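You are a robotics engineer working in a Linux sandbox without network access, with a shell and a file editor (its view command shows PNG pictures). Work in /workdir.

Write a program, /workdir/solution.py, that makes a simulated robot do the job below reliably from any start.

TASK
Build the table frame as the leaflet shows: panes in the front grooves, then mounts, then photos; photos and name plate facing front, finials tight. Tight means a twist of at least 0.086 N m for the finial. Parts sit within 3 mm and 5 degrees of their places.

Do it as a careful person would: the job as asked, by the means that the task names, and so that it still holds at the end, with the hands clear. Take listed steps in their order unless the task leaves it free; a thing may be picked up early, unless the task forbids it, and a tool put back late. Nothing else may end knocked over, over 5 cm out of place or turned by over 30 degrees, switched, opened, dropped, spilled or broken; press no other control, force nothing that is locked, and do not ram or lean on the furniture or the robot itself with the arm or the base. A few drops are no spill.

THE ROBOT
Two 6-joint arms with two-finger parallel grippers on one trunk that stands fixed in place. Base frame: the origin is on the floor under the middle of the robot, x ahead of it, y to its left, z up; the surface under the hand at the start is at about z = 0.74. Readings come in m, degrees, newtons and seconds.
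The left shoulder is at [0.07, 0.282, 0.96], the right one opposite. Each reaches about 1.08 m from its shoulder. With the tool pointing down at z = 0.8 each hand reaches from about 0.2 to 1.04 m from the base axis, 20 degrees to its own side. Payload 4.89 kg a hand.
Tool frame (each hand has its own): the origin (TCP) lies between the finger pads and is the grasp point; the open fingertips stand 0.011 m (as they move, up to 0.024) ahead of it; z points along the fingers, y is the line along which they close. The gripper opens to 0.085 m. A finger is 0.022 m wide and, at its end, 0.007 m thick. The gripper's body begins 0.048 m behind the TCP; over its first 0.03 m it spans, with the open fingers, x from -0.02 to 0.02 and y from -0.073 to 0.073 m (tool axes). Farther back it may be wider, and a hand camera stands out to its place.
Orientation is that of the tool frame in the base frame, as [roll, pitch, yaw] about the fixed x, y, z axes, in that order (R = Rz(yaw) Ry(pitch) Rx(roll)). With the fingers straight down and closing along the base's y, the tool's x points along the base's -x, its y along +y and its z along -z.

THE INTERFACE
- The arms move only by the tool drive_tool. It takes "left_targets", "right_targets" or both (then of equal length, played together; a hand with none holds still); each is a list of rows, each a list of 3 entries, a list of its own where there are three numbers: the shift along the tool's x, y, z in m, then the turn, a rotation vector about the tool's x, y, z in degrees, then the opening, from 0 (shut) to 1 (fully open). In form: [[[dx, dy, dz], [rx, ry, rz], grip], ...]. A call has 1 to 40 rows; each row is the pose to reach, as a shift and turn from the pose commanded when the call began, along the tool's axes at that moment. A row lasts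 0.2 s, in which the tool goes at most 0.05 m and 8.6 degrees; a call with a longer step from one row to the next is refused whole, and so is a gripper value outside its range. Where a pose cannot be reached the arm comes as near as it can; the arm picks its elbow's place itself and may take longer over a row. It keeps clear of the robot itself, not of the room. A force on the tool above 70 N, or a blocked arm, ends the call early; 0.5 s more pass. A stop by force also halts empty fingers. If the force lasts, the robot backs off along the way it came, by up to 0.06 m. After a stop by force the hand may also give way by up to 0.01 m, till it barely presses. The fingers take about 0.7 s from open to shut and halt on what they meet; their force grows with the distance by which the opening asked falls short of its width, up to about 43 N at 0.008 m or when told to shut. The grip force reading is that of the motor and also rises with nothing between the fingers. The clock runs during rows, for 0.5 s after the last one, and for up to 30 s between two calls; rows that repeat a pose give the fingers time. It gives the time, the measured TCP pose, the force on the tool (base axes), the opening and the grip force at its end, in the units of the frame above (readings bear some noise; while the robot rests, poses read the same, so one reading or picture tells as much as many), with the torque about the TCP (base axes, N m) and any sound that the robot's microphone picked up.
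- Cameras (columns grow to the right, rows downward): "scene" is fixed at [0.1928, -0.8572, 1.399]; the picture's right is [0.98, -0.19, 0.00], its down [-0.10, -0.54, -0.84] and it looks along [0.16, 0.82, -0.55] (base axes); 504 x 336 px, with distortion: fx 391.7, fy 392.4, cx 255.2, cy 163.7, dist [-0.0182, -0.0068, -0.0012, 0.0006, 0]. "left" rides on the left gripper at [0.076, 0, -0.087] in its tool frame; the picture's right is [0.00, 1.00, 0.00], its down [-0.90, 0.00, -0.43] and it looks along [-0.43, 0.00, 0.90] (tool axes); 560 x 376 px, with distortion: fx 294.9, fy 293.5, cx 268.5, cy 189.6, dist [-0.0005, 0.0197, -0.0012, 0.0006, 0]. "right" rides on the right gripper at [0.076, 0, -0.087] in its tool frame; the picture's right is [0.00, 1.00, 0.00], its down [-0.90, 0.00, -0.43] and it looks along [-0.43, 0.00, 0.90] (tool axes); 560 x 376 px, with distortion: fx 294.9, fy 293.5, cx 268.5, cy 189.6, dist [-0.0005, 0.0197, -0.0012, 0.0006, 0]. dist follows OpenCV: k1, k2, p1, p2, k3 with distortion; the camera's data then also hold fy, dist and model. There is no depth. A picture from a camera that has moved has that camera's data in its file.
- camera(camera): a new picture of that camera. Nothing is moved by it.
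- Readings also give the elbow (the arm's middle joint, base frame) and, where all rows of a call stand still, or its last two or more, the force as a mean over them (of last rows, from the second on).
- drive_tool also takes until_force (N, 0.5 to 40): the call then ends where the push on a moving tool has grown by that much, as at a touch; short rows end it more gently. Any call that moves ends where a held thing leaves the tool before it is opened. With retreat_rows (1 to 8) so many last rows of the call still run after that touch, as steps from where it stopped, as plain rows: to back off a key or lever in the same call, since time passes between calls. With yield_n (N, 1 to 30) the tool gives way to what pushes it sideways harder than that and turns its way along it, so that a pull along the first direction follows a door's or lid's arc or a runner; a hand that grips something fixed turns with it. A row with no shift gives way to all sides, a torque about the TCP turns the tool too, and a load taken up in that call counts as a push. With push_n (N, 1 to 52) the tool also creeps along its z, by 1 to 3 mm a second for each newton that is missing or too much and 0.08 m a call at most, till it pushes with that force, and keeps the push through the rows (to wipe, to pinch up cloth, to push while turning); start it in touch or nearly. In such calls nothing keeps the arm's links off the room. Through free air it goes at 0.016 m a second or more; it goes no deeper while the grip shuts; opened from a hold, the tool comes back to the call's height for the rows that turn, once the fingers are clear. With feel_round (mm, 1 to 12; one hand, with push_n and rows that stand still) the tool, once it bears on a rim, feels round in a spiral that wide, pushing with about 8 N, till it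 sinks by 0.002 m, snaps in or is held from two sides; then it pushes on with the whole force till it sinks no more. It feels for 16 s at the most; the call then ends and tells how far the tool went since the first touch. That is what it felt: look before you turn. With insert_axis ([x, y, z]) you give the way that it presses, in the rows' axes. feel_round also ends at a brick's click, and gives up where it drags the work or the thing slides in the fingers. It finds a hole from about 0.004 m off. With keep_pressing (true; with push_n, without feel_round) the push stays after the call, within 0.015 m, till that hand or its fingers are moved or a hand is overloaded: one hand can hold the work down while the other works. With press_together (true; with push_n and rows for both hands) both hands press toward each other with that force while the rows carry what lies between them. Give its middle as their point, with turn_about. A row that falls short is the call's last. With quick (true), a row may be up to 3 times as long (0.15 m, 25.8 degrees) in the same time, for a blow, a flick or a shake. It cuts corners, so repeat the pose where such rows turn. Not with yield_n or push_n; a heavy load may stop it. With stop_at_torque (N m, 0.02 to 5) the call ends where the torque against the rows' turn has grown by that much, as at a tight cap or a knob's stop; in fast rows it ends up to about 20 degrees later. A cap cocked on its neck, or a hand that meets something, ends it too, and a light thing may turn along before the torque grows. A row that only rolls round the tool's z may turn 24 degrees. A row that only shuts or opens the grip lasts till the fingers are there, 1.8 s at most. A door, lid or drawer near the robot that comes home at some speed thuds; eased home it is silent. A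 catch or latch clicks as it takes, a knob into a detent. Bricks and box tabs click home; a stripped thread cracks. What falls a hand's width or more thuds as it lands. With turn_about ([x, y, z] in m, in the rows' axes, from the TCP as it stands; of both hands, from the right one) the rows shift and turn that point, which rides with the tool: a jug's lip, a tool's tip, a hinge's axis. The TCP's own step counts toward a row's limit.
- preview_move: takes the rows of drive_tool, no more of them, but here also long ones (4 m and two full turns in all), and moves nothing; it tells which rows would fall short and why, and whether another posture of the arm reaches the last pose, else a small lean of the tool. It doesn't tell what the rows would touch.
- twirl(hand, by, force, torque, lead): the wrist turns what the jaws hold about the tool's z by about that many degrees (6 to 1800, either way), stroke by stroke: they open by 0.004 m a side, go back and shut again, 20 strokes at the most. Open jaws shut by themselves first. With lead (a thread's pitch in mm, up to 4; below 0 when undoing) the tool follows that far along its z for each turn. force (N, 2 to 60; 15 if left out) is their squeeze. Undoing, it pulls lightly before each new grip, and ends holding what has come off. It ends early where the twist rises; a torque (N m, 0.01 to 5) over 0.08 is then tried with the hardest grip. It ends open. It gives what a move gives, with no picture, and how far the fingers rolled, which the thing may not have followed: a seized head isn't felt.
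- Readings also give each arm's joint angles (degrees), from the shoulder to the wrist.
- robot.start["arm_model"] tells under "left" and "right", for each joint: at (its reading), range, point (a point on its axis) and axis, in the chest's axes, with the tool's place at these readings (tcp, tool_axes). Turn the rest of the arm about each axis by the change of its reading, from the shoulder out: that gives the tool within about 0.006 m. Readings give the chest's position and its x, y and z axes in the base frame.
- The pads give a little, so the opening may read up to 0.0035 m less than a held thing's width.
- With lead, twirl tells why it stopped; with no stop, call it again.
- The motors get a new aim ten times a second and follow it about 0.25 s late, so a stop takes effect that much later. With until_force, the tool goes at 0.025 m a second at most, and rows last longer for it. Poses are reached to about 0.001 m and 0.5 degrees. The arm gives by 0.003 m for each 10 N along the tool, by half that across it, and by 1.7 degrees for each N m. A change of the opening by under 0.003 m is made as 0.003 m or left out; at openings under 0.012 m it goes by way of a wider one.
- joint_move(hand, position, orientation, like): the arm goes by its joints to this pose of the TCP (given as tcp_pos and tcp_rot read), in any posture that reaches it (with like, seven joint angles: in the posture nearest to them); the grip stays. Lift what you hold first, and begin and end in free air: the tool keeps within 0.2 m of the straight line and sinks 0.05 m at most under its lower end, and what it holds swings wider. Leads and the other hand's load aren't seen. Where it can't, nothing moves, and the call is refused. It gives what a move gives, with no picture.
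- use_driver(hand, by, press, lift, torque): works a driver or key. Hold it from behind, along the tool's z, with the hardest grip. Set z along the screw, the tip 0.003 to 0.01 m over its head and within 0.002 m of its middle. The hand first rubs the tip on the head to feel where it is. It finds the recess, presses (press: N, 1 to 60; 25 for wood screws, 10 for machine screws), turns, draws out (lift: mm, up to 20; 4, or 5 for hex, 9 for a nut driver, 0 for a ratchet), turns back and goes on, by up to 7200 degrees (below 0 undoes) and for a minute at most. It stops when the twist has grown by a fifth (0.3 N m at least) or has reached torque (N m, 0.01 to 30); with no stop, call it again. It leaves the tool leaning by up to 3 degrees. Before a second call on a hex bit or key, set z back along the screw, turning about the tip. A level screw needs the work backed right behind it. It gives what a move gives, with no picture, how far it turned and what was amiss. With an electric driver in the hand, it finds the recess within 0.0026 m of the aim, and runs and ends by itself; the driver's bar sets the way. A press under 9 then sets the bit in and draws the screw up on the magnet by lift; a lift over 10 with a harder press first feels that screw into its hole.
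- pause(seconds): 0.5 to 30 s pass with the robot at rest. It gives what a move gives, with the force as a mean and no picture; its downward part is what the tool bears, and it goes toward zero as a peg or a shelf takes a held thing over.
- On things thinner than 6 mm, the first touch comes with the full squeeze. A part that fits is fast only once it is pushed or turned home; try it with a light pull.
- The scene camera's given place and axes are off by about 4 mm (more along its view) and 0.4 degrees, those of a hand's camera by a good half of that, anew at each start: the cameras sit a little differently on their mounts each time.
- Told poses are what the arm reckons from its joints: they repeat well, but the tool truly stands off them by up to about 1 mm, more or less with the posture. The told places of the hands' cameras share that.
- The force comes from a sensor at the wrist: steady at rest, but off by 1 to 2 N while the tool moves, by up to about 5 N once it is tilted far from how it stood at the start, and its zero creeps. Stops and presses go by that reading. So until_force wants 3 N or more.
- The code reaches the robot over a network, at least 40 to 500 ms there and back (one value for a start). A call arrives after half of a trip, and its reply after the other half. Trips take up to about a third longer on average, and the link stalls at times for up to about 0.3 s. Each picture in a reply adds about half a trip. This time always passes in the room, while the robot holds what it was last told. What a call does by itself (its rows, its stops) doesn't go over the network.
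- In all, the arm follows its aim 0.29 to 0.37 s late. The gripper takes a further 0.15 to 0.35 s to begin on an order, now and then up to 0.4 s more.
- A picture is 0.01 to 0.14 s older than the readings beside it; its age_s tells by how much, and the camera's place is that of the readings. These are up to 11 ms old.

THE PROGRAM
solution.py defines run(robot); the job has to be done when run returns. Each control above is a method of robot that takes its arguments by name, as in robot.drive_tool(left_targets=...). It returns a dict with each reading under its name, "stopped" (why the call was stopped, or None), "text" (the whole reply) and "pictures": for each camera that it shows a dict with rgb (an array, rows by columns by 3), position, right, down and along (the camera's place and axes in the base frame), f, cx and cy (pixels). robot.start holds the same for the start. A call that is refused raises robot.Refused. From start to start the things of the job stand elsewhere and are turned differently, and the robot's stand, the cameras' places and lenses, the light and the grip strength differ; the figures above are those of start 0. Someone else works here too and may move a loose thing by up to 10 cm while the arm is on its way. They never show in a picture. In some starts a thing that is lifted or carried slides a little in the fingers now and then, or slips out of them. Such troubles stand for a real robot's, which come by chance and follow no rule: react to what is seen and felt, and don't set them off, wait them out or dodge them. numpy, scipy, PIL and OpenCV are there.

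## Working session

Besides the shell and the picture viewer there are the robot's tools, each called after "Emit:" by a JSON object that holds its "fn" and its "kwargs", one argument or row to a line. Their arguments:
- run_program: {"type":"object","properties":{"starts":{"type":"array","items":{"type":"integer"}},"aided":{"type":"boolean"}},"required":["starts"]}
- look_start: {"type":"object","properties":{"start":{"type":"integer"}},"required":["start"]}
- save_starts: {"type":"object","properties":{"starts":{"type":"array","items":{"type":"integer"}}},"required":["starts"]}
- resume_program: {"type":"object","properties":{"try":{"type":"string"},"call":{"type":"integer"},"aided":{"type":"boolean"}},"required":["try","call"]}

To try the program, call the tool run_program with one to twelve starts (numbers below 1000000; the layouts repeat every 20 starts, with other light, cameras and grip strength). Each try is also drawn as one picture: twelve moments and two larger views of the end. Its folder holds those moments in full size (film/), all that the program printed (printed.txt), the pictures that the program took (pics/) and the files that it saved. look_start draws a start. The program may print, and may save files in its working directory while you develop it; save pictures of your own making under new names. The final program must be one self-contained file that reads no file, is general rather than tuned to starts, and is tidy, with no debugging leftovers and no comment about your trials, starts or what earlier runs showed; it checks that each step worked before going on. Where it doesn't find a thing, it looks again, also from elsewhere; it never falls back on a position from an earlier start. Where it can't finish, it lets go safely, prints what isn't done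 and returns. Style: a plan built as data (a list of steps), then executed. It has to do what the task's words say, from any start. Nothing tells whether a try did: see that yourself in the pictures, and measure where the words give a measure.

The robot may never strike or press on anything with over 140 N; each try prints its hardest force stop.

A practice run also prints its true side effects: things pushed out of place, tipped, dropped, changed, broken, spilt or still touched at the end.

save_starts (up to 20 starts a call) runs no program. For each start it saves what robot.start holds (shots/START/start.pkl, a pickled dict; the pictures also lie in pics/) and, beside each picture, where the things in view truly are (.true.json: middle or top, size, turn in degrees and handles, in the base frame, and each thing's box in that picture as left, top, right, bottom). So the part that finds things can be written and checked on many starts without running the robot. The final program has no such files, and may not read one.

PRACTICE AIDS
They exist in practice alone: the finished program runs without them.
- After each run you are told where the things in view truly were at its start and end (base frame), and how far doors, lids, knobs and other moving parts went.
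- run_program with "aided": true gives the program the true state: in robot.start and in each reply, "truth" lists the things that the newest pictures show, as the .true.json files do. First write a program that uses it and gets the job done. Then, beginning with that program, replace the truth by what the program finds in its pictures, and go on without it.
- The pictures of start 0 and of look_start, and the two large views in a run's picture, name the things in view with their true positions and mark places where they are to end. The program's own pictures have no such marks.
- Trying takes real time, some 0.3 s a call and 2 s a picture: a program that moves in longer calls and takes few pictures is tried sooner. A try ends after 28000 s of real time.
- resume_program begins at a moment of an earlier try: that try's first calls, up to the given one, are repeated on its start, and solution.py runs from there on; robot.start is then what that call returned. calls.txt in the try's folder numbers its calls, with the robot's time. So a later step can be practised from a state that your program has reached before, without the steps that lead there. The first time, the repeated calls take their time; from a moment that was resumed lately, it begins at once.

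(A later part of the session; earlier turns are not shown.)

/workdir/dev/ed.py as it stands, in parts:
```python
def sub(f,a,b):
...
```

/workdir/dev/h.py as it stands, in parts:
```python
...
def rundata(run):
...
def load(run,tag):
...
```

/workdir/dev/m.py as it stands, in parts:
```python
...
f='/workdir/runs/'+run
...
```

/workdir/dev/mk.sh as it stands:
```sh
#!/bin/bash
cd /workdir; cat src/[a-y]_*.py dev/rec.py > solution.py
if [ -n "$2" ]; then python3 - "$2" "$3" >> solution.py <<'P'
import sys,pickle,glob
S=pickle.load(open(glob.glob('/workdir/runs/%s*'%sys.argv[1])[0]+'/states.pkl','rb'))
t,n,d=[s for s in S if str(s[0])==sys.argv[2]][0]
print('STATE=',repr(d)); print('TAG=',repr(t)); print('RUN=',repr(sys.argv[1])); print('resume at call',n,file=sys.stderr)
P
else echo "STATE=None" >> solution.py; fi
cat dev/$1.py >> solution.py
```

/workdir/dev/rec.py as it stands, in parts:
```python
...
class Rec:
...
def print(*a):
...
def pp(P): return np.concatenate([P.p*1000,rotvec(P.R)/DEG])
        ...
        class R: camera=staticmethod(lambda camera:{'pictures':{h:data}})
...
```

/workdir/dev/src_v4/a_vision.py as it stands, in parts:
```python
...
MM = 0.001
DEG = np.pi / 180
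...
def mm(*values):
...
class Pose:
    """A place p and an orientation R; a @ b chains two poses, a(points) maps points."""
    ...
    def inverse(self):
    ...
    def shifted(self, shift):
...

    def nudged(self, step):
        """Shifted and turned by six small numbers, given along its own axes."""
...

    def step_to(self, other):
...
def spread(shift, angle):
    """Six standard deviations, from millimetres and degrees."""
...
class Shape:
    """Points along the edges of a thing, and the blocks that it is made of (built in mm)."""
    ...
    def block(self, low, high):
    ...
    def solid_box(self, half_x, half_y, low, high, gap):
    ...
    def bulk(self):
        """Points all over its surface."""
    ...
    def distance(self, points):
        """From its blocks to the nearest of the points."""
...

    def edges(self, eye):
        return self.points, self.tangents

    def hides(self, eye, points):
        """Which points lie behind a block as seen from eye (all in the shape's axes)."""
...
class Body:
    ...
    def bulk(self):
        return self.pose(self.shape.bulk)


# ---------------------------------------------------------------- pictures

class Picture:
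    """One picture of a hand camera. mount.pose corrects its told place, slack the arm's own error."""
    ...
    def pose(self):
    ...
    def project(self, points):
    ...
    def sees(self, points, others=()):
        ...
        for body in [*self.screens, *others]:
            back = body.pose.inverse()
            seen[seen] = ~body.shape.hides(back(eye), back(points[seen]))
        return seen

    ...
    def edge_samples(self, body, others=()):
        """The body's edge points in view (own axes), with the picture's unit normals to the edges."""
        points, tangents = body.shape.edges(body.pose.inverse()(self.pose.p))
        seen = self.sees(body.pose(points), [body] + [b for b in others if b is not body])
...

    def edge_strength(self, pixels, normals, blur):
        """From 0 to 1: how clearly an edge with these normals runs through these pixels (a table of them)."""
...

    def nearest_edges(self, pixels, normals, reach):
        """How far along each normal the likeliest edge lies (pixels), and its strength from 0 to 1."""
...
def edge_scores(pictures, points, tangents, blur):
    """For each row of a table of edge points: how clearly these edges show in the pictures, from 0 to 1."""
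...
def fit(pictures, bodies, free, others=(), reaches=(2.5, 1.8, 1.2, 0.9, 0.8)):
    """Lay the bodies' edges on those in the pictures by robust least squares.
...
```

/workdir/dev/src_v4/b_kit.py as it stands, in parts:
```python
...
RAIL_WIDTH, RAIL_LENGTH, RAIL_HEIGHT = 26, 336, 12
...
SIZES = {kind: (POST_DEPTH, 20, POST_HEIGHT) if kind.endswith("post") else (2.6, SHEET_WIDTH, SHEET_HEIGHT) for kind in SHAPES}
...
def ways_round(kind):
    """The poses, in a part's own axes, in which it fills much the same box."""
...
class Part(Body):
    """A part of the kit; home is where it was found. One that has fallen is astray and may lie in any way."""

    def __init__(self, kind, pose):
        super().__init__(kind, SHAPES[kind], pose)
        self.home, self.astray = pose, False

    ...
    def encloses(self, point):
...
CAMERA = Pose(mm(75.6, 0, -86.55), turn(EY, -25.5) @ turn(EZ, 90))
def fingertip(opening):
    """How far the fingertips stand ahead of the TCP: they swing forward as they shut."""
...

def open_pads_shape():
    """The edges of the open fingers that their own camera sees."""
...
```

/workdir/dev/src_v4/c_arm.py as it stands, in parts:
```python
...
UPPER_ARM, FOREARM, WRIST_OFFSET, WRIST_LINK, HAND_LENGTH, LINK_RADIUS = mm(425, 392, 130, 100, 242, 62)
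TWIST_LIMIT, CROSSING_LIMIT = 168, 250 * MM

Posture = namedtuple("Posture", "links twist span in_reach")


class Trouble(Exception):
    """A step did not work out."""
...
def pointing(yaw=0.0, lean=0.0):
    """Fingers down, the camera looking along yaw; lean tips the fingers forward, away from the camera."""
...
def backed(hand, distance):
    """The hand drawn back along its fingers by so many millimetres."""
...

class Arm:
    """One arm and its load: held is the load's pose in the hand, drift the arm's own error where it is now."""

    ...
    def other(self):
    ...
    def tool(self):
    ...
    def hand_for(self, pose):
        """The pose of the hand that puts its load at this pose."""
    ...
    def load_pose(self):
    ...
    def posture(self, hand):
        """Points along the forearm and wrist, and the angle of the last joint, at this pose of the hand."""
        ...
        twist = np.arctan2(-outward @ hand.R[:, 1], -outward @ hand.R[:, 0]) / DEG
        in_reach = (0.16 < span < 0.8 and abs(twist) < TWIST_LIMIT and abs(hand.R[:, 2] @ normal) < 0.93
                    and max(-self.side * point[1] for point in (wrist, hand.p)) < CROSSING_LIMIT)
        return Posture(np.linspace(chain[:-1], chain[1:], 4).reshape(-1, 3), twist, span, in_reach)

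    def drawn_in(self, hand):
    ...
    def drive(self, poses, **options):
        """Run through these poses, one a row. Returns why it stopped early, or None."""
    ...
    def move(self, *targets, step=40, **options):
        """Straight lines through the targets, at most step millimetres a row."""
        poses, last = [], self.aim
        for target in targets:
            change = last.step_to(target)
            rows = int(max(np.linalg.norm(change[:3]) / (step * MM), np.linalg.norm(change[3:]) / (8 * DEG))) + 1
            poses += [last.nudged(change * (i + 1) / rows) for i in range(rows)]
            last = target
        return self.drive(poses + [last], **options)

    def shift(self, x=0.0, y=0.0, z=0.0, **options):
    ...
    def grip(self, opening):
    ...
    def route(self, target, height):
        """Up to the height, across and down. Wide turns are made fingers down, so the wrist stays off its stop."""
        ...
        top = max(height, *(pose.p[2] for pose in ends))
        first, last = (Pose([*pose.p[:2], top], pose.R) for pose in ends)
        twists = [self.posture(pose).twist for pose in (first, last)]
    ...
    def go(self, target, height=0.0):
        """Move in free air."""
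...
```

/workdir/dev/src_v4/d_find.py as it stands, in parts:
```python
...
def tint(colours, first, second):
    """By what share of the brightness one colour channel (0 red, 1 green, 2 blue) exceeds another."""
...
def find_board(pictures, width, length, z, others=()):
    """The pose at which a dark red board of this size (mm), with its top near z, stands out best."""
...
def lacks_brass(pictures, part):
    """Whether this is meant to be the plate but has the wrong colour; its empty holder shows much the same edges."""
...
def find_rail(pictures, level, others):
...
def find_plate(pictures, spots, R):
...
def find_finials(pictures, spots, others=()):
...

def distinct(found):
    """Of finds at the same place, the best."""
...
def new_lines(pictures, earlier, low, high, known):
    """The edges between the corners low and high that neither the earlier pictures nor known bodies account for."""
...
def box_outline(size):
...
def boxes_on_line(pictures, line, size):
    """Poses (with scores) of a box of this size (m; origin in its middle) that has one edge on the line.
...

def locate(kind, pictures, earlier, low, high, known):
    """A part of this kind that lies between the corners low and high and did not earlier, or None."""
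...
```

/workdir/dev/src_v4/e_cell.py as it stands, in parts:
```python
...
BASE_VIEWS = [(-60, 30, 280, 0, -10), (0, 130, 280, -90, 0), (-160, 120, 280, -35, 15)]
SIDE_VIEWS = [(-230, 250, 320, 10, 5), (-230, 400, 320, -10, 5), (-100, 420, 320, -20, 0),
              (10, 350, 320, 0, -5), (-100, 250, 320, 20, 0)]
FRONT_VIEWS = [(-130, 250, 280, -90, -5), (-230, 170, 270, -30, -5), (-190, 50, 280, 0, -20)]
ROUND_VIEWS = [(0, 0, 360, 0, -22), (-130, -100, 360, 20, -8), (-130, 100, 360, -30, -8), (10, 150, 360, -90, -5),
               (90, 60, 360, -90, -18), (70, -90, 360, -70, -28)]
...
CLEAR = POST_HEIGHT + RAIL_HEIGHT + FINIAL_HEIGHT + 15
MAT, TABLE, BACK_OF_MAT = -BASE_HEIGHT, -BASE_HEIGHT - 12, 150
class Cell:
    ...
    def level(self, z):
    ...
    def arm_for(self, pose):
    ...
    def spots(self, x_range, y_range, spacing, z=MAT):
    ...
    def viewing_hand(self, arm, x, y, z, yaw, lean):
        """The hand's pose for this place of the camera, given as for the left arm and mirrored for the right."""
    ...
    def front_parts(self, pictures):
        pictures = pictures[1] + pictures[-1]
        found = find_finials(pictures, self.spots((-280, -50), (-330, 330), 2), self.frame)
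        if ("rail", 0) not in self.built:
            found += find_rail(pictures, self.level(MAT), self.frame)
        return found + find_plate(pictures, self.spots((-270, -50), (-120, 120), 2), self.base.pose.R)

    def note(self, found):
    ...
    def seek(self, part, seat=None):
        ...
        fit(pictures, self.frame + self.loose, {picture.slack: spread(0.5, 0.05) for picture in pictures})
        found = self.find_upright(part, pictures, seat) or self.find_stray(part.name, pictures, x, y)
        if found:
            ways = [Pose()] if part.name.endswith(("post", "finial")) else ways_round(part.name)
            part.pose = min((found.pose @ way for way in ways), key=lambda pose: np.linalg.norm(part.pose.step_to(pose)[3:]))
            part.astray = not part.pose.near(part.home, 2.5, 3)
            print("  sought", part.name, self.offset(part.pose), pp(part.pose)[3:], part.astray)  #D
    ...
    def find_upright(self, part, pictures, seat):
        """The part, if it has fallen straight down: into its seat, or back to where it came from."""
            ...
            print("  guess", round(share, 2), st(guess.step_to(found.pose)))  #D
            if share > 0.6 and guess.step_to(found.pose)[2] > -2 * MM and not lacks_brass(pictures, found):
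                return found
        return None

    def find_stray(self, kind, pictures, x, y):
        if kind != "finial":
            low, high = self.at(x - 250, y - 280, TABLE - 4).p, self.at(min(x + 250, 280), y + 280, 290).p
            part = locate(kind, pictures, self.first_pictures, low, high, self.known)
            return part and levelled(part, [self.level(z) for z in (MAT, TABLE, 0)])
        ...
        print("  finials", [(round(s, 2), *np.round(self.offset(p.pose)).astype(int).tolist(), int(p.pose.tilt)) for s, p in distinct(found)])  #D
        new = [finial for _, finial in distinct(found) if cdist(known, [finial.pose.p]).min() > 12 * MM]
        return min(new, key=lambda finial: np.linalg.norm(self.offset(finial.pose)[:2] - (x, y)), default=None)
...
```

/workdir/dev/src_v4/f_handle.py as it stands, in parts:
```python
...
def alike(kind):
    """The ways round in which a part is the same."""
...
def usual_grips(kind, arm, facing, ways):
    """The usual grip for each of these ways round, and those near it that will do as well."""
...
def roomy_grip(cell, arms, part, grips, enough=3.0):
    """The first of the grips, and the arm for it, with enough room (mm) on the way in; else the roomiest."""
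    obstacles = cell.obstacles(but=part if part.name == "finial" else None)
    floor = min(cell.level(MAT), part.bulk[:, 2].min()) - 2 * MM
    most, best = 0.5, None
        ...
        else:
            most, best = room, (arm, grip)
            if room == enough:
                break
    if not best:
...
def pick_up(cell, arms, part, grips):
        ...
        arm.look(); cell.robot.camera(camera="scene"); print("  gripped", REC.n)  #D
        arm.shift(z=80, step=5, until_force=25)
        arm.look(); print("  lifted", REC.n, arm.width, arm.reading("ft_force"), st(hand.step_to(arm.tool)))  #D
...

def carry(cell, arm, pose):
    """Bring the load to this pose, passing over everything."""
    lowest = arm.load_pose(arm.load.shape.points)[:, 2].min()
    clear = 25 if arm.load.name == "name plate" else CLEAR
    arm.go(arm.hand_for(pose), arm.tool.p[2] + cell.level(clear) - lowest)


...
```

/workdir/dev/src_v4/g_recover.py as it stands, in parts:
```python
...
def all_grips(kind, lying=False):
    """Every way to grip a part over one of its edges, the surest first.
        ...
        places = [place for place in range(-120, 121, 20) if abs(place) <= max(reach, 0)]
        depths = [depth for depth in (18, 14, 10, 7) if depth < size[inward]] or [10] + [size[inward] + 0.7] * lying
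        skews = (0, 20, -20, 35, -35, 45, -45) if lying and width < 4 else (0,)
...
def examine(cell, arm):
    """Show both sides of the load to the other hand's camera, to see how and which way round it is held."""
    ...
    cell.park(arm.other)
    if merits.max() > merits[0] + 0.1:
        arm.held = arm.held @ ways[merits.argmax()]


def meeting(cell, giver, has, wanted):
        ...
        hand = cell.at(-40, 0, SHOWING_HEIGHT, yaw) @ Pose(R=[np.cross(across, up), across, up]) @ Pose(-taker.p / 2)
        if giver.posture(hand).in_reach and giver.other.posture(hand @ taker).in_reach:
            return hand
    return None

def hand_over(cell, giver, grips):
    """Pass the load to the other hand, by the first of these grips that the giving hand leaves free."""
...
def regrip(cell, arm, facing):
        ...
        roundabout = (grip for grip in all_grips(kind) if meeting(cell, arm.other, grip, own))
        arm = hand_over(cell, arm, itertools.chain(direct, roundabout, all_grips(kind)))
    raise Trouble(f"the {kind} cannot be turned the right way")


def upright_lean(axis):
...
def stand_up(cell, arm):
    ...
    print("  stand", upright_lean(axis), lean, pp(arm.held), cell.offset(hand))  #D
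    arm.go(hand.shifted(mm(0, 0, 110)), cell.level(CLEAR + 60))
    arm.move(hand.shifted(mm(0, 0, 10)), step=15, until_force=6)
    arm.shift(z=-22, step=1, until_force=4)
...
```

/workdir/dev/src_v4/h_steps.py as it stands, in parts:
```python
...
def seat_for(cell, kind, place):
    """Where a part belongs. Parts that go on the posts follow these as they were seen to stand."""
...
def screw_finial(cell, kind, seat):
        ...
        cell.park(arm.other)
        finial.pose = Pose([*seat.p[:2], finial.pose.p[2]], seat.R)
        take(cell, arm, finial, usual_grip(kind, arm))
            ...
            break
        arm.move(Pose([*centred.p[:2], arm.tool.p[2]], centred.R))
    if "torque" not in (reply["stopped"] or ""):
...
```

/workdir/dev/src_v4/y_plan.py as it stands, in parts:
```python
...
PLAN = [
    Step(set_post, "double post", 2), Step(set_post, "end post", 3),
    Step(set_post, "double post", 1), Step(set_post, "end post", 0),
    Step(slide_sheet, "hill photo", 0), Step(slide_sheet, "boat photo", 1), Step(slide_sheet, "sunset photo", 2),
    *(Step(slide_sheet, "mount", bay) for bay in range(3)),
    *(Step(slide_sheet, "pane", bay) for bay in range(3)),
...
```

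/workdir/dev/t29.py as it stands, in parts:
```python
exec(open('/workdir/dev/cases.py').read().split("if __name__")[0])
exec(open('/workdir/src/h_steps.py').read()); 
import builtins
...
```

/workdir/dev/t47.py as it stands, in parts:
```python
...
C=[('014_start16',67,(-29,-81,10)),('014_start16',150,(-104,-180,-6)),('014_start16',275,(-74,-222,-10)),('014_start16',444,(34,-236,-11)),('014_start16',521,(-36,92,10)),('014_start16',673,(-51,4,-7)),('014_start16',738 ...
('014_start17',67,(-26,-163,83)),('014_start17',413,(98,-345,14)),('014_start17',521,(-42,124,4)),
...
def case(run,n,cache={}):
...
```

```bash
cd /workdir && cat > /tmp/e1.py <<'EOF'
exec(open('/workdir/dev/ed.py').read())
# --- locate
s=open('/workdir/src/d_find.py').read()
i=s.index('def locate(')
s=s[:i]+'''def can_rest(points, low, mat, known, gap):
    """Whether a thing with these points on its surface is borne by something, and sunk in nothing that is built."""
    sunk = max(body.shape.depth(body.pose.inverse()(points)) for body in known if body.fixed)
    borne = points[:, 2].min() < mat + gap or any(body.shape.distance(body.pose.inverse()(points)) < gap for body in known)
    return borne and sunk < 4 * MM and points[:, 2].min() > low[2]


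def own_share(pictures, part, known):
    """The share of a part's edges that the pictures show, leaving out those that lie on a known body's."""
    found, total = 0, 1
    for picture in pictures:
        pixels, normals = picture.edge_pixels([part], known)
        theirs, their_normals = picture.edge_pixels(known, known)
        across = normals @ theirs.T - (normals * pixels).sum(axis=1, keepdims=True)
        own = ~((cdist(pixels, theirs) < 5) & (np.abs(across) < 1.3) & (np.abs(normals @ their_normals.T) > 0.95)).any(axis=1)
        if own.any():
            offset, strength = picture.nearest_edges(pixels[own], normals[own], 0.8)
            found, total = found + strength[np.abs(offset) < 0.9].sum(), total + own.sum()
    return found / total


def evidence(pictures, earlier, part, known):
    """How surely the pictures show the part where the earlier ones did not; about 1 or more if it is there."""
    outline, middle = box_outline(mm(*SIZES[part.name])), Pose(part.middle, part.pose.R)
    now, before = (edge_scores(views, middle(outline.points)[None], outline.tangents @ middle.R.T, 1.2)[0]
                   for views in (pictures, earlier))
    score = own_share(pictures, part, known) + now - before - lacks_brass(pictures, part)
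    if part.name.endswith("post"):
        skin = part.bulk[::3]
        colours = np.vstack([picture.colours(skin)[picture.sees(skin, [part, *known])] for picture in pictures])
        score -= max(0.9 - (tint(colours, 0, 1) > 0.03).sum() / max(len(colours), 1), 0)
    return score


def locate(kind, pictures, earlier, low, high, mat, known):
    """A part of this kind that lies between the corners low and high and did not earlier, or None."""
    size, middle, is_post = mm(*SIZES[kind]), Pose(mm(0, 0, SIZES[kind][2] / 2)), kind.endswith("post")
    lines = new_lines(pictures, earlier, low, high, known)[:80]
    boxes = [box for line in lines for box in boxes_on_line(pictures, line, size)]
    solid = Shape().solid_box(SIZES[kind][0] / 2, SIZES[kind][1] / 2, 0, SIZES[kind][2], 5).bulk - middle.p
    tried, found = [], []
    for _, box in sorted(boxes, key=lambda pair: -pair[0]):
        taken = any(body.encloses(box.p) for body in known if isinstance(body, Part))
        if len(tried) == 12 or taken or any(np.linalg.norm(box.p - place) < 4 * MM for place in tried):
            continue
        if can_rest(box(solid), low, mat, known, (25 if is_post else 7) * MM):
            tried.append(box.p)
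            parts = [Part(kind, box @ middle.inverse() @ way) for way in (ways_round(kind) if is_post else [Pose()])]
            best = max(parts, key=lambda part: fit(pictures, [part], {part: spread(3, 3)}, known, (2.5, 1.5, 1, 0.8))[part])
            found.append((evidence(pictures, earlier, best, known), best))
    score, part = max(found, key=lambda pair: pair[0], default=(0, None))
    print("  locate", kind, len(lines), np.round(sorted(f[0] for f in found)[::-1][:6], 2), part and pp(part.pose))  #D
    return part if score > 0.88 else None
'''
open('/workdir/src/d_find.py','w').write(s)
sub('a_vision.py','''    def edges(self, eye):
        return self.points, self.tangents
''','''    def depth(self, points):
        """How far the deepest of the points lies within its blocks."""
        return np.minimum(points - self.blocks[:, :1], self.blocks[:, 1:] - points).min(axis=-1).max(initial=-1)

    def edges(self, eye):
        return self.points, self.tangents
''')
sub('a_vision.py','''    def edge_strength(self''','''    def edge_pixels(self, bodies, others):
        """Where the edge points of these bodies show, with the normals to the edges."""
        samples = [(body, *self.edge_samples(body, others)) for body in bodies]
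        return (np.vstack([self.project(body.pose(points)) for body, points, _ in samples]),
                np.vstack([normals for _, _, normals in samples]))

    def edge_strength(self''')
EOF
python3 /tmp/e1.py
```

```text
(no output)
```

```bash
cd /workdir && cat > /tmp/e2.py <<'EOF'
exec(open('/workdir/dev/ed.py').read())
s=open('/workdir/src/d_find.py').read()
i=s.index('def can_rest('); j=s.index('def own_share(')
open('/workdir/src/d_find.py','w').write(s[:i]+s[j:])
sub('d_find.py','def locate(kind, pictures, earlier, low, high, mat, known):','def locate(kind, pictures, earlier, low, high, known, could_rest):')
sub('d_find.py','if can_rest(box(solid), low, mat, known, (25 if is_post else 7) * MM):','if could_rest(box(solid), (25 if is_post else 7) * MM):')
sub('e_cell.py','''    def find_stray(self, kind, pictures, x, y):
''','''    def could_rest(self, points, gap):
        """Whether a thing with these points on its surface lies within the gap of a support, and is sunk in none."""
        lowest = points[:, 2].min()
        if lowest < self.level(TABLE - 4) or any(body.shape.depth(body.own(points)) > 4 * MM for body in self.frame):
            return False
        return lowest < self.level(MAT) + gap or any(body.shape.distance(body.own(points)) < gap for body in self.known)

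    def find_stray(self, kind, pictures, x, y):
''')
sub('e_cell.py','low, high, self.known)','low, high, self.known, self.could_rest)')
sub('a_vision.py','''        return self.pose(self.shape.bulk)
''','''        return self.pose(self.shape.bulk)

    def own(self, points):
        """The points in its own axes."""
        return self.pose.inverse()(points)
''')
sub('a_vision.py','''            back = body.pose.inverse()
            seen[seen] = ~body.shape.hides(back(eye), back(points[seen]))''','''            seen[seen] = ~body.shape.hides(body.own(eye), body.own(points[seen]))''')
sub('a_vision.py','body.shape.edges(body.pose.inverse()(self.pose.p))','body.shape.edges(body.own(self.pose.p))')
# --- finials are not patches of the plate
sub('d_find.py','''def distinct(found):''','''def off_the_plate(finials, parts):
    """Those of the finds that are not just a patch of the name plate, which is brass too."""
    plates = [part for part in parts if part.name == "name plate"]
    return [(share, finial) for share, finial in finials
            if all(plate.shape.distance(plate.own([finial.pose.p])) > 8 * MM for plate in plates)]


def distinct(found):''')
sub('e_cell.py','''        found = find_finials(pictures, self.spots((-280, -50), (-330, 330), 2), self.frame)
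        if ("rail", 0) not in self.built:
            found += find_rail(pictures, self.level(MAT), self.frame)
        return found + find_plate(pictures, self.spots((-270, -50), (-120, 120), 2), self.base.pose.R)
''','''        found = find_plate(pictures, self.spots((-270, -50), (-120, 120), 2), self.base.pose.R)
        finials = find_finials(pictures, self.spots((-280, -50), (-330, 330), 2), self.frame)
        found += off_the_plate(finials, self.loose + [plate for _, plate in found])
        if ("rail", 0) not in self.built:
            found += find_rail(pictures, self.level(MAT), self.frame)
        return found
''')
sub('e_cell.py','''        new = [finial for _, finial in distinct(found) if cdist''','''        found = distinct(off_the_plate(found, self.loose))
        new = [finial for _, finial in found if cdist''')
# --- seat guess
sub('e_cell.py','''            if share > 0.6 and guess.step_to(found.pose)[2] > -2 * MM and not lacks_brass(pictures, found):
''','''            empty = guess is part.home and lacks_brass(pictures, found)
            if share > 0.6 and guess.step_to(found.pose)[2] > -2 * MM and not empty:
''')
# --- way round
sub('b_kit.py','''    """A part of the kit; home is where it was found. One that has fallen is astray and may lie in any way."""
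''','''    """A part of the kit; home is where it was found. One that has fallen is astray and may lie in any way;
    sureness is then how clearly it has been seen which way round it is."""
''')
sub('b_kit.py','self.home, self.astray = pose, False','self.home, self.astray, self.sureness = pose, False, np.inf')
sub('e_cell.py','''        found = self.find_upright(part, pictures, seat) or self.find_stray(part.name, pictures, x, y)
        if found:
''','''        found = self.find_upright(part, pictures, seat)
        if not found:
            found, part.sureness = self.find_stray(part.name, pictures, x, y), 0.1
        if found:
''')
sub('g_recover.py','''    if merits.max() > merits[0] + 0.1:
        arm.held = arm.held @ ways[merits.argmax()]
''','''    if merits.max() > merits[0] + part.sureness:
        arm.held = arm.held @ ways[merits.argmax()]
    part.sureness = max(part.sureness, merits.max() - np.median(merits))
''')
sub('g_recover.py','''        arm = hand_over(cell, arm, itertools.chain(direct, roundabout, all_grips(kind)))
''','''        arm = hand_over(cell, arm, itertools.chain(direct, roundabout, all_grips(kind)))
        if arm.load.sureness < 0.3 and len(alike(kind)) < len(ways_round(kind)):
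            examine(cell, arm)
''')
sub('g_recover.py','[size[inward] + 0.7] * lying','[size[inward] + 1.5] * lying')
# --- meeting
sub('g_recover.py','''        if giver.posture(hand).in_reach and giver.other.posture(hand @ taker).in_reach:
            return hand
''','''        postures = [arm.posture(backed(pose, back)) for arm, pose in ((giver, hand), (giver.other, hand @ taker))
                    for back in (0, 65, 130)]
        if all(posture.in_reach and abs(posture.twist) < TWIST_LIMIT - 5 for posture in postures):
            return hand
''')
# --- arm limits
sub('c_arm.py','''TWIST_LIMIT, CROSSING_LIMIT = 168, 250 * MM
''','''TWIST_LIMIT, CROSSING_LIMIT = 168, 250 * MM
TRUNK_CORNER, TRUNK_RADIUS = mm(70, 282), 200 * MM
WALL_LIMITS = mm(730, 535)
''')
sub('c_arm.py','''        in_reach = (0.16 < span < 0.8 and abs(twist) < TWIST_LIMIT and abs(hand.R[:, 2] @ normal) < 0.93
                    and max(-self.side * point[1] for point in (wrist, hand.p)) < CROSSING_LIMIT)
        return Posture(np.linspace(chain[:-1], chain[1:], 4).reshape(-1, 3), twist, span, in_reach)
''','''        links = np.linspace(chain[:-1], chain[1:], 4).reshape(-1, 3)
        in_reach = (0.16 < span < 0.8 and abs(twist) < TWIST_LIMIT and abs(hand.R[:, 2] @ normal) < 0.93
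                    and max(-self.side * point[1] for point in (wrist, hand.p)) < CROSSING_LIMIT
                    and (np.vstack([links, hand(CAMERA.p)])[:, :2] < WALL_LIMITS).all()
                    and cdist(links[:, :2], [TRUNK_CORNER * (1, -self.side)]).min() > TRUNK_RADIUS)
        return Posture(links, twist, span, in_reach)
''')
# --- jaw space
sub('b_kit.py','''def open_pads_shape():''','''def jaws_shape(opening):
    """The space between the fingers."""
    return Shape().block((-11, -opening / 2, fingertip(opening) - 38), (11, opening / 2, fingertip(opening)))


def open_pads_shape():''')
sub('f_handle.py','''    obstacles = cell.obstacles(but=part if part.name == "finial" else None)
''','''    others = cell.obstacles(but=part)
    obstacles = others if part.name == "finial" else cell.obstacles()
''')
sub('f_handle.py','''        else:
            most, best = room, (arm, grip)
''','''        else:
            if jaws_shape(grip.opening).depth(hand.inverse()(others.data)) > MM:
                continue
            most, best = room, (arm, grip)
''')
EOF
python3 /tmp/e2.py; (python3 dev/t47.py "range(0,24)" > /tmp/l0.txt 2>&1 &) ; timeout 570 python3 dev/t47.py "range(24,48)" > /tmp/l1.txt 2>&1; cat /tmp/l0.txt /tmp/l1.txt
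```

```text
0 start16 67 double post OK [-29, -80, 8]  ['[0.92 0.91 0.85 0.82 0.78 0.75]'] 82
1 start16 150 end post OK [-104, -179, -6]  ['[1.19 1.08 0.93 0.86 0.85 0.83]'] 33
2 start16 275 hill photo OK [-74, -222, -10]  ['[1.54 1.04 0.89 0.85 0.79 0.71]'] 42
3 start16 444 mount OK [34, -236, -10]  ['[1.39 1.07 0.97 0.87 0.79 0.78]'] 17
4 start16 521 pane OK [-36, 93, 11]  ['[1.23 1.19 1.12 1.08 0.76 0.71]'] 37
5 start16 673 name plate OK [-52, 4, -7]  ['[ 1.56 -0.07 -0.1  -0.12 -0.15 -0.16]'] 23
6 start16 738 name plate OK [-26, 386, -29]  ['[1.66 1.43 1.2  1.06 1.05 1.01]'] 7
7 start17 67 double post OK [-26, -163, 84]  ['[1.21 0.86 0.66 0.64 0.53 0.46]'] 45
8 start17 413 mount OK [97, -345, 14]  ['[1.08 1.07 0.98 0.96 0.91 0.81]'] 15
9 start17 521 pane OK [-43, 123, 2]  ['[1.14 1.11 1.1  0.63 0.61 0.6 ]'] 34
10 start18 67 double post OK [-17, -138, 84]  ['[ 1.14  0.49  0.4   0.35  0.21 -0.02]'] 33
11 start18 183 end post OK [-234, -239, -1]  ['[1.2  1.16 1.02 0.95 0.78 0.73]'] 23
12 start18 237 end post OK [-74, 489, -31]  ['[1.21 1.2  1.03 1.01 1.   0.98]'] 25
13 start18 388 hill photo OK [18, -342, 7]  ['[1.31 1.29 0.99 0.97 0.94 0.94]'] 25
14 start18 550 mount OK [133, -261, -29]  ['[1.45 1.45 0.93 0.91 0.89 0.87]'] 16
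15 start19 162 end post OK [-160, -245, 64]  ['[1.2  0.51 0.45 0.39 0.36 0.25]'] 20
16 start19 255 end post OK [-11, 158, 78]  ['[1.09 0.79 0.77 0.65 0.39 0.25]'] 18
24 start2 787 pane BAD [130, -113, -29] (-46, 102, 21) ['[1.36 1.19 0.92 0.89 0.88 0.77]'] 52
25 start100 574 name plate OK [-150, 3, -22]  ['[1.46 1.45 1.01 1.   0.94 0.92]'] 35
26 start102 1061 name plate OK [-14, 578, -41]  ['[1.49 1.04 1.04 0.95 0.89 0.87]'] 9
27 start104 431 rail MISS None (-75, 35, -24) ['[0.63 0.57 0.56 0.55 0.54 0.54]'] 53
28 start104 804 name plate OK [-72, -37, -13]  ['[ 1.57  1.04 -0.25 -0.26 -0.3  -0.3 ]'] 37
29 start108 621 name plate OK [-55, 2, -29]  ['[ 1.33  0.83  0.73  0.66  0.61 -0.17]'] 26
30 start127 269 mount ? [17, -278, -29]  ['[1.5  1.49 1.49 1.38 0.97 0.9 ]'] 36
31 start140 310 sunset photo ? [-79, -368, -15]  ['[1.47 1.46 1.46 1.46 0.75 0.75]'] 12
32 start140 394 mount ? [37, 182, 28]  ['[1.27 1.27 1.2  0.74 0.74 0.58]'] 32
33 start140 2433 name plate ? [-139, 16, -29]  ['[1.53 1.19 1.13 1.09 0.96 0.95]'] 23
34 start142 287 mount ? [102, 250, 34]  ['[1.   0.78 0.7  0.68 0.67 0.51]'] 16
35 start142 376 mount ? None  ['[0.75 0.74 0.67 0.66 0.65 0.64]'] 23
36 start142 681 pane ? [-9, 366, -6]  ['[1.06 0.98 0.87 0.85 0.8  0.76]'] 13
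37 start143 88 end post ? None  ['[ 0.5   0.42  0.37  0.17  0.   -0.04]'] 16
38 start143 108 end post ? [-131, -251, 63]  ['[1.11 0.75 0.74 0.59 0.54 0.46]'] 33
39 start143 1332 name plate ? [-138, 3, -29]  ['[1.43 1.43 1.16 1.03 0.92 0.77]'] 24
40 start141 220 end post OK None  ['[ 0.23  0.2  -0.01 -0.04 -0.13 -0.13]'] 32
```

```bash
cd /workdir; pgrep -af t47; cat /tmp/l0.txt | tail -8; tail -7 /tmp/l1.txt; grep -n "could_rest\|sureness\|WALL_LIMITS\|jaws_shape\|off_the_plate" src/*.py | cut -c1-140
```

```text
16 start19 255 end post OK [-11, 158, 78]  ['[1.09 0.79 0.77 0.65 0.39 0.25]'] 18
17 start19 342 hill photo OK [-14, -225, 33]  ['[1.17 1.03 0.82 0.78 0.75 0.7 ]'] 26
18 start19 499 mount OK [120, -251, -19]  ['[1.45 1.08 1.03 0.94 0.91 0.83]'] 15
19 start19 631 pane BAD [120, -250, -17] (-48, 274, -11) ['[1.23 1.2  1.06 0.69 0.69 0.68]'] 31
20 start2 103 double post OK [1, -93, 11]  ['[1.04 0.83 0.8  0.36 0.33 0.3 ]'] 42
21 start2 311 end post OK [113, 179, -12]  ['[0.98 0.92 0.9  0.85 0.79 0.74]'] 23
22 start2 516 hill photo OK [23, -286, -19]  ['[1.49 1.49 1.49 0.93 0.89 0.83]'] 29
23 start2 710 mount OK [130, -113, -29]  ['[1.49 1.48 1.28 1.14 1.02 1.  ]'] 15
34 start142 287 mount ? [102, 250, 34]  ['[1.   0.78 0.7  0.68 0.67 0.51]'] 16
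35 start142 376 mount ? None  ['[0.75 0.74 0.67 0.66 0.65 0.64]'] 23
36 start142 681 pane ? [-9, 366, -6]  ['[1.06 0.98 0.87 0.85 0.8  0.76]'] 13
37 start143 88 end post ? None  ['[ 0.5   0.42  0.37  0.17  0.   -0.04]'] 16
38 start143 108 end post ? [-131, -251, 63]  ['[1.11 0.75 0.74 0.59 0.54 0.46]'] 33
39 start143 1332 name plate ? [-138, 3, -29]  ['[1.43 1.43 1.16 1.03 0.92 0.77]'] 24
40 start141 220 end post OK None  ['[ 0.23  0.2  -0.01 -0.04 -0.13 -0.13]'] 32
src/b_kit.py:93:    sureness is then how clearly it has been seen which way round it is."""
src/b_kit.py:97:        self.home, self.astray, self.sureness = pose, False, np.inf
src/b_kit.py:169:def jaws_shape(opening):
src/c_arm.py:9:WALL_LIMITS = mm(730, 535)
src/c_arm.py:92:                    and (np.vstack([links, hand(CAMERA.p)])[:, :2] < WALL_LIMITS).all()
src/d_find.py:186:def off_the_plate(finials, parts):
src/d_find.py:307:def locate(kind, pictures, earlier, low, high, known, could_rest):
src/d_find.py:318:        if could_rest(box(solid), (25 if is_post else 7) * MM):
src/e_cell.py:119:        found += off_the_plate(finials, self.loose + [plate for _, plate in found])
src/e_cell.py:160:            found, part.sureness = self.find_stray(part.name, pictures, x, y), 0.1
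src/e_cell.py:183:    def could_rest(self, points, gap):
src/e_cell.py:193:            part = locate(kind, pictures, self.first_pictures, low, high, self.known, self.could_rest)
src/e_cell.py:201:        found = distinct(off_the_plate(found, self.loose))
src/f_handle.py:78:            if jaws_shape(grip.opening).depth(hand.inverse()(others.data)) > MM:
src/g_recover.py:135:    if merits.max() > merits[0] + part.sureness:
src/g_recover.py:137:    part.sureness = max(part.sureness, merits.max() - np.median(merits))
src/g_recover.py:195:        if arm.load.sureness < 0.3 and len(alike(kind)) < len(ways_round(kind)):
```

```bash
cd /workdir && cat > dev/t55.py <<'EOF'
exec(open('/workdir/dev/t47.py').read().split("if __name__")[0])
run,n,T=C[27]; cell,kind,P,x,y=case(run,n)
print([p.call for p in P])
r=find_rail(P,cell.level(MAT),cell.frame)
for s,p in r: print(s,cell.offset(Pose(p.middle)),p.pose.yaw, evidence(P,cell.first_pictures,p,cell.known))
b=find_board(P,RAIL_WIDTH,RAIL_LENGTH,cell.level(MAT+12),cell.frame); print(b and (cell.offset(b),b.yaw))
EOF
python3 dev/t55.py; sed -n 120,152p runs/015_start104/dbg.txt | cut -c1-220
```

```text
[433, 435, 437, 439, 441, 443, 446, 448, 450, 452, 454, 456]
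0.8745164280489777 [-75.35  35.55 -24.2 ] 3.4140799285603745 0.9380951865620885
(array([-76.11,  36.02, -18.  ]), np.float64(3.0))
  probe (0, 0) False [  0.38  -0.11 121.05   0.17  -0.14  -0.24] [-0.4 -0.1 -0.5]
  lower [ 0.16 -0.03 18.15  0.17 -0.14 -0.24] [-1.1  0.7 -0.9]
  confirm pane 0.81 [ 0.47  0.98  0.1   0.08 -0.13  0.12] 378 798.5
STEP 13 rail 0 [7] 378
  inspect rail 0.82 [-77.02  36.93 -29.86] [-0.03 -0.3   0.09  0.   -0.   -0.02]
  room 3.0 left [ -3.71   0.    29.85 123.13 123.13   8.61] (36, 26) [ 0.14  0.01 -0.99]
  take rail 26.4 [-0.86 -0.16  0.06 -0.2   0.2  -0.02] [0.3 0.8 0.3] 31.6
  DROP rail [-85.21  37.06  29.68]
rail 1: dropped
  VIEWS 'rail' [394, 396, 398, 400, 402, 404, 407, 409, 411, 413, 415, 417]
  guess 0.86 [-4.11  0.81 -0.46 -0.02 -1.92 -0.58]
  sought rail [-81.18  37.47 -30.31] [ 0.05 -1.92  3.27] True
  room 3.0 left [ -1.86   0.    28.31 125.24 125.24   4.37] (36, 26) [ 0.1   0.01 -0.99]
  take rail 26.4 [ 0.16  2.57  0.27 -0.08  0.02 -0.13] [-0.5  1.1 -0.3] 31.8
  gripped 423
  lifted 425 26.4 [ 0.3  1.3 -1.3] [  0.16  10.71 -79.21  -0.08   0.02  -0.13]
     #426 drive l t=899 [ 380.4  -12.6 1016.2] [173.9, 0.0, 93.4] F [0.2, 1.0, 0.4] w 0.0 heard: thud | stopped in row 5 (left hand): the held thing left the tool
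rail 1: the rail slipped out of the fingers
  VIEWS 'rail' [433, 435, 437, 439, 441, 443, 446, 448, 450, 452, 454, 456]
  guess 0.87 [ 1.63 -1.47 -0.32  0.06 -0.4  -0.39]
  sought rail [-75.3   35.58 -30.18] [ 0.08 -0.4   3.46] False
  inspect rail 0.81 [-75.25  35.12 -29.95] [ 0.02 -0.46  0.23  0.   -0.   -0.02]
  room 3.0 left [ -5.54  15.    31.25 120.95 120.95  12.71] (36, 26) [ 0.21  0.01 -0.98]
  take rail 0.0 [-1.24  0.11 -5.13  0.1  -0.39  0.06] [-3.  -0.1 12.9] 23.1
rail 1: the fingers did not get hold of the rail
  VIEWS 'rail' [471, 473, 475, 477, 479, 481, 484, 486, 488, 490, 492, 494]
  guess 0.3 [ 0.19 -0.1  23.9   0.04 -0.52  0.01]
  locate rail 80 [0.91 0.9  0.9  0.87 0.87 0.84] [ 461.1   -98.38  929.26    0.25 -104.95   -0.09]
  found [('finial', 0.72, -172, 94, 89), ('finial', 0.66, -155, 204, 90), ('finial', 0.65, -163, -80, 0), ('finial', 0.64, -163, -140, 0), ('rail', 0.89, -67, 36, 0), ('name p', 0.73, -163, 0, 0)]
  inspect rail 0.86 [-66.73  35.59 -29.66] [-0.07 -0.16  0.37  0.   -0.   -0.  ]
  GAVE UP the rail lies where the fingers cannot get at it
STEP 14 finial 1 [None] 518
  inspect finial 0.5 [-171.92   94.38  -19.14] [-0.45 -0.02  0.11  6.93  0.   -0.  ]
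```

```bash
cd /workdir && cat > /tmp/e3.py <<'EOF'
exec(open('/workdir/dev/ed.py').read())
sub('a_vision.py','''    def nudged(self, step):''','''    def at_height(self, z):
        return Pose([*self.p[:2], z], self.R)

    def nudged(self, step):''')
sub('c_arm.py','''class Arm:
''','''def waypoints(start, targets, step):
    """Poses along straight lines from the start through the targets, at most step millimetres apart."""
    poses = []
    for last, target in zip([start, *targets], targets):
        change = last.step_to(target)
        rows = int(max(np.linalg.norm(change[:3]) / (step * MM), np.linalg.norm(change[3:]) / (8 * DEG))) + 1
        poses += [last.nudged(change * (i + 1) / rows) for i in range(rows)]
    return poses


class Arm:
''')
sub('c_arm.py','''        poses, last = [], self.aim
        for target in targets:
            change = last.step_to(target)
            rows = int(max(np.linalg.norm(change[:3]) / (step * MM), np.linalg.norm(change[3:]) / (8 * DEG))) + 1
            poses += [last.nudged(change * (i + 1) / rows) for i in range(rows)]
            last = target
        return self.drive(poses + [last], **options)
''','''        return self.drive(waypoints(self.aim, targets, step) + [targets[-1]], **options)
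''')
sub('c_arm.py','first, last = (Pose([*pose.p[:2], top], pose.R) for pose in ends)','first, last = (pose.at_height(top) for pose in ends)')
sub('f_handle.py','''def carry(cell, arm, pose):
    """Bring the load to this pose, passing over everything."""
    lowest = arm.load_pose(arm.load.shape.points)[:, 2].min()
    clear = 25 if arm.load.name == "name plate" else CLEAR
    arm.go(arm.hand_for(pose), arm.tool.p[2] + cell.level(clear) - lowest)
''','''def low_way(cell, arm, target, ceiling):
    """Poses that take the hand to over the target, rising only where it or its load would come too close."""
    obstacles, floor, load = cell.obstacles(), cell.level(MAT), arm.held(arm.load.shape.bulk)

    def room(hand):
        by_load = min(obstacles.query(hand(load))[0].min(), hand(load)[:, 2].min() - floor) / MM
        return min(by_load, arm.room(hand, round(arm.width), obstacles, floor))

    z, way = arm.tool.p[2], []
    hands = waypoints(arm.tool, arm.route(target.at_height(z), 0), 25)
    for here, ahead in zip([arm.tool, *hands], [*hands, hands[-1]]):
        while z < ceiling and min(room(here.at_height(z)), room(ahead.at_height(z))) < 20:
            z += 10 * MM
        way.append(here.at_height(z))
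    return way


def carry(cell, arm, pose):
    """Bring the load to this pose, passing over everything. What would bounce and roll far is kept low."""
    target, lowest = arm.hand_for(pose), arm.load_pose(arm.load.shape.points)[:, 2].min()
    height = arm.tool.p[2] + cell.level(25 if arm.load.name == "name plate" else CLEAR) - lowest
    if arm.load.name.endswith(("post", "finial")):
        way = low_way(cell, arm, target, height)
        print("  way", [int(cell.offset(hand)[2]) for hand in way])  #D
        if arm.move(*way):
            raise Trouble(f"the {arm.load.name} could not be carried to its place")
        height = 0.0
    arm.go(target, height)
''')
sub('f_handle.py','arm.shift(z=80, step=5, until_force=25)','arm.shift(z=40 if part.name == "finial" else 80, step=5, until_force=25)')
sub('g_recover.py','''    arm.go(hand.shifted(mm(0, 0, 110)), cell.level(CLEAR + 60))
''','''    carry(cell, arm, hand.shifted(mm(0, 0, 35)) @ arm.held)
''')
sub('h_steps.py','arm.move(Pose([*centred.p[:2], arm.tool.p[2]], centred.R))','arm.move(centred.at_height(arm.tool.p[2]))')
sub('h_steps.py','finial.pose = Pose([*seat.p[:2], finial.pose.p[2]], seat.R)','finial.pose = seat.at_height(finial.pose.p[2])')
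EOF
python3 /tmp/e3.py; cat > dev/t56.py <<'EOF'
# offline check: nominal grips, views and low ways under the new limits
exec(open('/workdir/dev/h.py').read())
import builtins
for run in sys.argv[1:]:
    log,files,S,dbg=rundata(run); tags=[s[0] for s in S]
    cell=load(run,'survey')
    bad=[(a.name,v) for a in cell.arms.values() for v in BASE_VIEWS+SIDE_VIEWS+FRONT_VIEWS if not a.posture(cell.viewing_hand(a,*v)).in_reach]
    rv=[sum(a.posture(cell.viewing_hand(a,x+v[0],y*a.side+v[1],*v[2:])).in_reach for a in cell.arms.values() if y*a.side>-130 for v in ROUND_VIEWS) for x in (-100,60) for y in (-420,-250,0,250,420)]
    print(run,cell.base.pose.p,'views out of reach',bad,rv,[a.posture(Pose((0.42, 0.45 * a.side, 1.122), pointing(-45 * a.side))).in_reach for a in cell.arms.values()])
    for i,step in enumerate(PLAN):
        tag='survey' if i==0 else i-1
        if tag not in tags: break
        cell=load(run,tag); seat=seat_for(cell,step.kind,step.place)
        parts=[p for p in cell.loose if p.name==step.kind]
        if not parts: continue
        part=min(parts,key=lambda p:np.linalg.norm(p.pose.p-seat.p)); arm=cell.arm_for(part.pose)
        facing=180*(seat.R[:,0]@cell.base.pose.R[:,0]<0)
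        if part.name=='finial':
            if part.pose.tilt>20: continue
            part.pose=Pose(part.pose.p)
        out=[]; print=lambda *a: out.append(a[1])
        try: arm,grip=roomy_grip(cell,[arm],part,usual_grips(step.kind,arm,facing,[Pose()]))
        except Missing as e: builtins.print('   ',step.kind,'MISSING'); continue
        finally: print=builtins.print
        if out[0]<3: print('   ',step.kind,'room',out)
        if step.kind.endswith(('post','finial')):
            hand=(part.pose@grip.hand).shifted(mm(0,0,40)); cell.loose.remove(part)
            cell.readings=dict(cell.readings); cell.readings[arm.name+'_tcp_pos']=hand.p; cell.readings[arm.name+'_tcp_rot']=Rotation.from_matrix(hand.R).as_euler('xyz',degrees=True); cell.readings[arm.name+'_gripper_width']=grip.width*MM
            arm.load,arm.held=part,grip.hand.inverse(); t=time.time()
            w=low_way(cell,arm,arm.hand_for(seat@Pose(mm(0,0,32))),hand.p[2]+0.171)
            print('   ',step.kind,[(int(cell.offset(h)[0]),int((h.p[2]-hand.p[2])/MM+.5)) for h in w],round(time.time()-t,2))
EOF
python3 dev/t56.py 018_start120 018_start123 018_start125 022_start142
```

```text
018_start120 [ 0.46 -0.05  0.78] views out of reach [] [np.int64(6), np.int64(6), np.int64(11), np.int64(6), np.int64(6), np.int64(6), np.int64(6), np.int64(11), np.int64(6), np.int64(6)] [np.True_, np.True_]
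    double post [(-44, 0), (-39, 0), (-34, 10), (-29, 10), (-24, 10), (-19, 10), (-14, 10), (-9, 10), (-4, 10), (0, 10)] 0.67
    end post [(-144, 0), (-138, 0), (-132, 0), (-126, 0), (-120, 0), (-114, 0), (-108, 0), (-102, 0), (-96, 0), (-90, 0), (-84, 0), (-78, 0), (-72, 0), (-66, 10), (-60, 10), (-54, 10), (-48, 10), (-42, 10), (-36, 10), (-30, 10), (-24, 10), (-18, 10), (-12, 10), (-6, 10), (0, 10)] 1.14
    double post [(-45, 0), (-40, 0), (-35, 10), (-30, 10), (-25, 10), (-20, 10), (-15, 10), (-10, 10), (-5, 10), (0, 10)] 0.75
    end post [(-144, 0), (-126, 0), (-108, 0), (-90, 0), (-72, 10), (-54, 10), (-36, 10), (-18, 10), (0, 10)] 0.51
    finial [(-162, 0), (-139, 0), (-116, 60), (-93, 100), (-69, 140), (-46, 160), (-23, 160), (0, 160)] 0.3
    finial [(-162, 0), (-139, 0), (-116, 60), (-93, 100), (-69, 140), (-46, 160), (-23, 160), (0, 160)] 0.26
018_start123 [ 0.46 -0.05  0.78] views out of reach [] [np.int64(6), np.int64(6), np.int64(11), np.int64(6), np.int64(6), np.int64(6), np.int64(6), np.int64(11), np.int64(6), np.int64(6)] [np.True_, np.True_]
    double post [(-44, 0), (-39, 0), (-34, 10), (-29, 10), (-24, 10), (-19, 10), (-14, 10), (-9, 10), (-4, 10), (0, 10)] 0.7
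    end post [(-144, 0), (-138, 0), (-132, 0), (-126, 0), (-120, 0), (-114, 0), (-108, 0), (-102, 0), (-96, 0), (-90, 0), (-84, 0), (-78, 0), (-72, 0), (-66, 10), (-60, 10), (-54, 10), (-48, 10), (-42, 10), (-36, 10), (-30, 10), (-24, 10), (-18, 10), (-12, 10), (-6, 10), (0, 10)] 1.42
    double post [(-45, 0), (-40, 0), (-35, 10), (-30, 10), (-25, 10), (-20, 10), (-15, 10), (-10, 10), (-5, 10), (0, 10)] 0.78
    end post [(-144, 0), (-126, 0), (-108, 0), (-90, 0), (-72, 10), (-54, 10), (-36, 10), (-18, 10), (0, 10)] 0.49
    finial [(-162, 0), (-139, 0), (-116, 60), (-93, 100), (-69, 140), (-46, 160), (-23, 160), (0, 160)] 0.33
    finial [(-163, 0), (-139, 0), (-116, 60), (-93, 100), (-69, 140), (-46, 160), (-22, 160), (0, 160)] 0.27
    finial [(-162, 0), (-139, 0), (-116, 60), (-92, 100), (-69, 140), (-46, 160), (-22, 160), (0, 160)] 0.35
018_start125 [ 0.46 -0.05  0.78] views out of reach [] [np.int64(6), np.int64(6), np.int64(11), np.int64(6), np.int64(6), np.int64(6), np.int64(6), np.int64(11), np.int64(6), np.int64(6)] [np.True_, np.True_]
    double post [(-44, 0), (-39, 0), (-34, 10), (-29, 10), (-24, 10), (-19, 10), (-14, 10), (-9, 10), (-4, 10), (0, 10)] 0.8
    end post [(-144, 0), (-138, 0), (-132, 0), (-126, 0), (-120, 0), (-114, 0), (-108, 0), (-102, 0), (-96, 0), (-90, 0), (-84, 0), (-78, 0), (-72, 0), (-66, 10), (-60, 10), (-54, 10), (-48, 10), (-42, 10), (-36, 10), (-30, 10), (-24, 10), (-18, 10), (-12, 10), (-6, 10), (0, 10)] 1.3
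    double post [(-44, 0), (-39, 0), (-34, 10), (-29, 10), (-24, 10), (-19, 10), (-14, 10), (-9, 10), (-4, 10), (0, 10)] 0.86
    end post [(-144, 0), (-126, 0), (-108, 0), (-90, 0), (-72, 10), (-54, 10), (-36, 10), (-18, 10), (0, 10)] 0.58
    finial [(-162, 0), (-139, 0), (-116, 60), (-93, 100), (-69, 140), (-46, 160), (-23, 160), (0, 160)] 0.32
    finial [(-162, 0), (-139, 0), (-116, 60), (-92, 110), (-69, 140), (-46, 160), (-22, 160), (0, 160)] 0.33
    finial [(-163, 0), (-139, 0), (-116, 60), (-93, 110), (-69, 140), (-46, 160), (-23, 160), (0, 160)] 0.27
022_start142 [ 0.46 -0.1   0.78] views out of reach [] [np.int64(6), np.int64(6), np.int64(11), np.int64(6), np.int64(6), np.int64(6), np.int64(6), np.int64(11), np.int64(6), np.int64(6)] [np.True_, np.True_]
    double post [(-44, 0), (-39, 0), (-34, 10), (-29, 10), (-24, 10), (-19, 10), (-14, 10), (-9, 10), (-4, 10), (0, 10)] 0.76
    end post [(-144, 0), (-138, 0), (-132, 0), (-126, 0), (-120, 0), (-114, 0), (-108, 0), (-102, 0), (-96, 0), (-90, 0), (-84, 0), (-78, 0), (-72, 0), (-65, 10), (-59, 10), (-52, 10), (-46, 10), (-39, 10), (-32, 10), (-26, 10), (-19, 10), (-13, 10), (-6, 10), (0, 10)] 1.16
    double post [(-44, 0), (-39, 0), (-34, 10), (-29, 10), (-24, 10), (-19, 10), (-14, 10), (-9, 10), (-4, 10), (0, 10)] 0.82
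    end post [(-144, 0), (-126, 0), (-108, 0), (-90, 0), (-72, 10), (-54, 10), (-36, 10), (-18, 10), (0, 10)] 0.47
    finial [(-162, 0), (-139, 0), (-116, 60), (-92, 110), (-69, 140), (-46, 160), (-23, 160), (0, 160)] 0.19
    finial [(-162, 0), (-149, 10), (-135, 10), (-121, 10), (-108, 50), (-94, 80), (-81, 110), (-67, 130), (-54, 150), (-40, 150), (-27, 160), (-13, 160), (0, 160)] 0.26
    finial [(-162, 0), (-142, 0), (-121, 0), (-101, 80), (-81, 110), (-60, 150), (-40, 160), (-20, 160), (0, 160)] 0.27
```

```bash
cd /workdir && rm -rf dev/src_v5 && cp -r src dev/src_v5 && dev/mk.sh e10 && python3 -m py_compile solution.py
```

```text
(no output)
```

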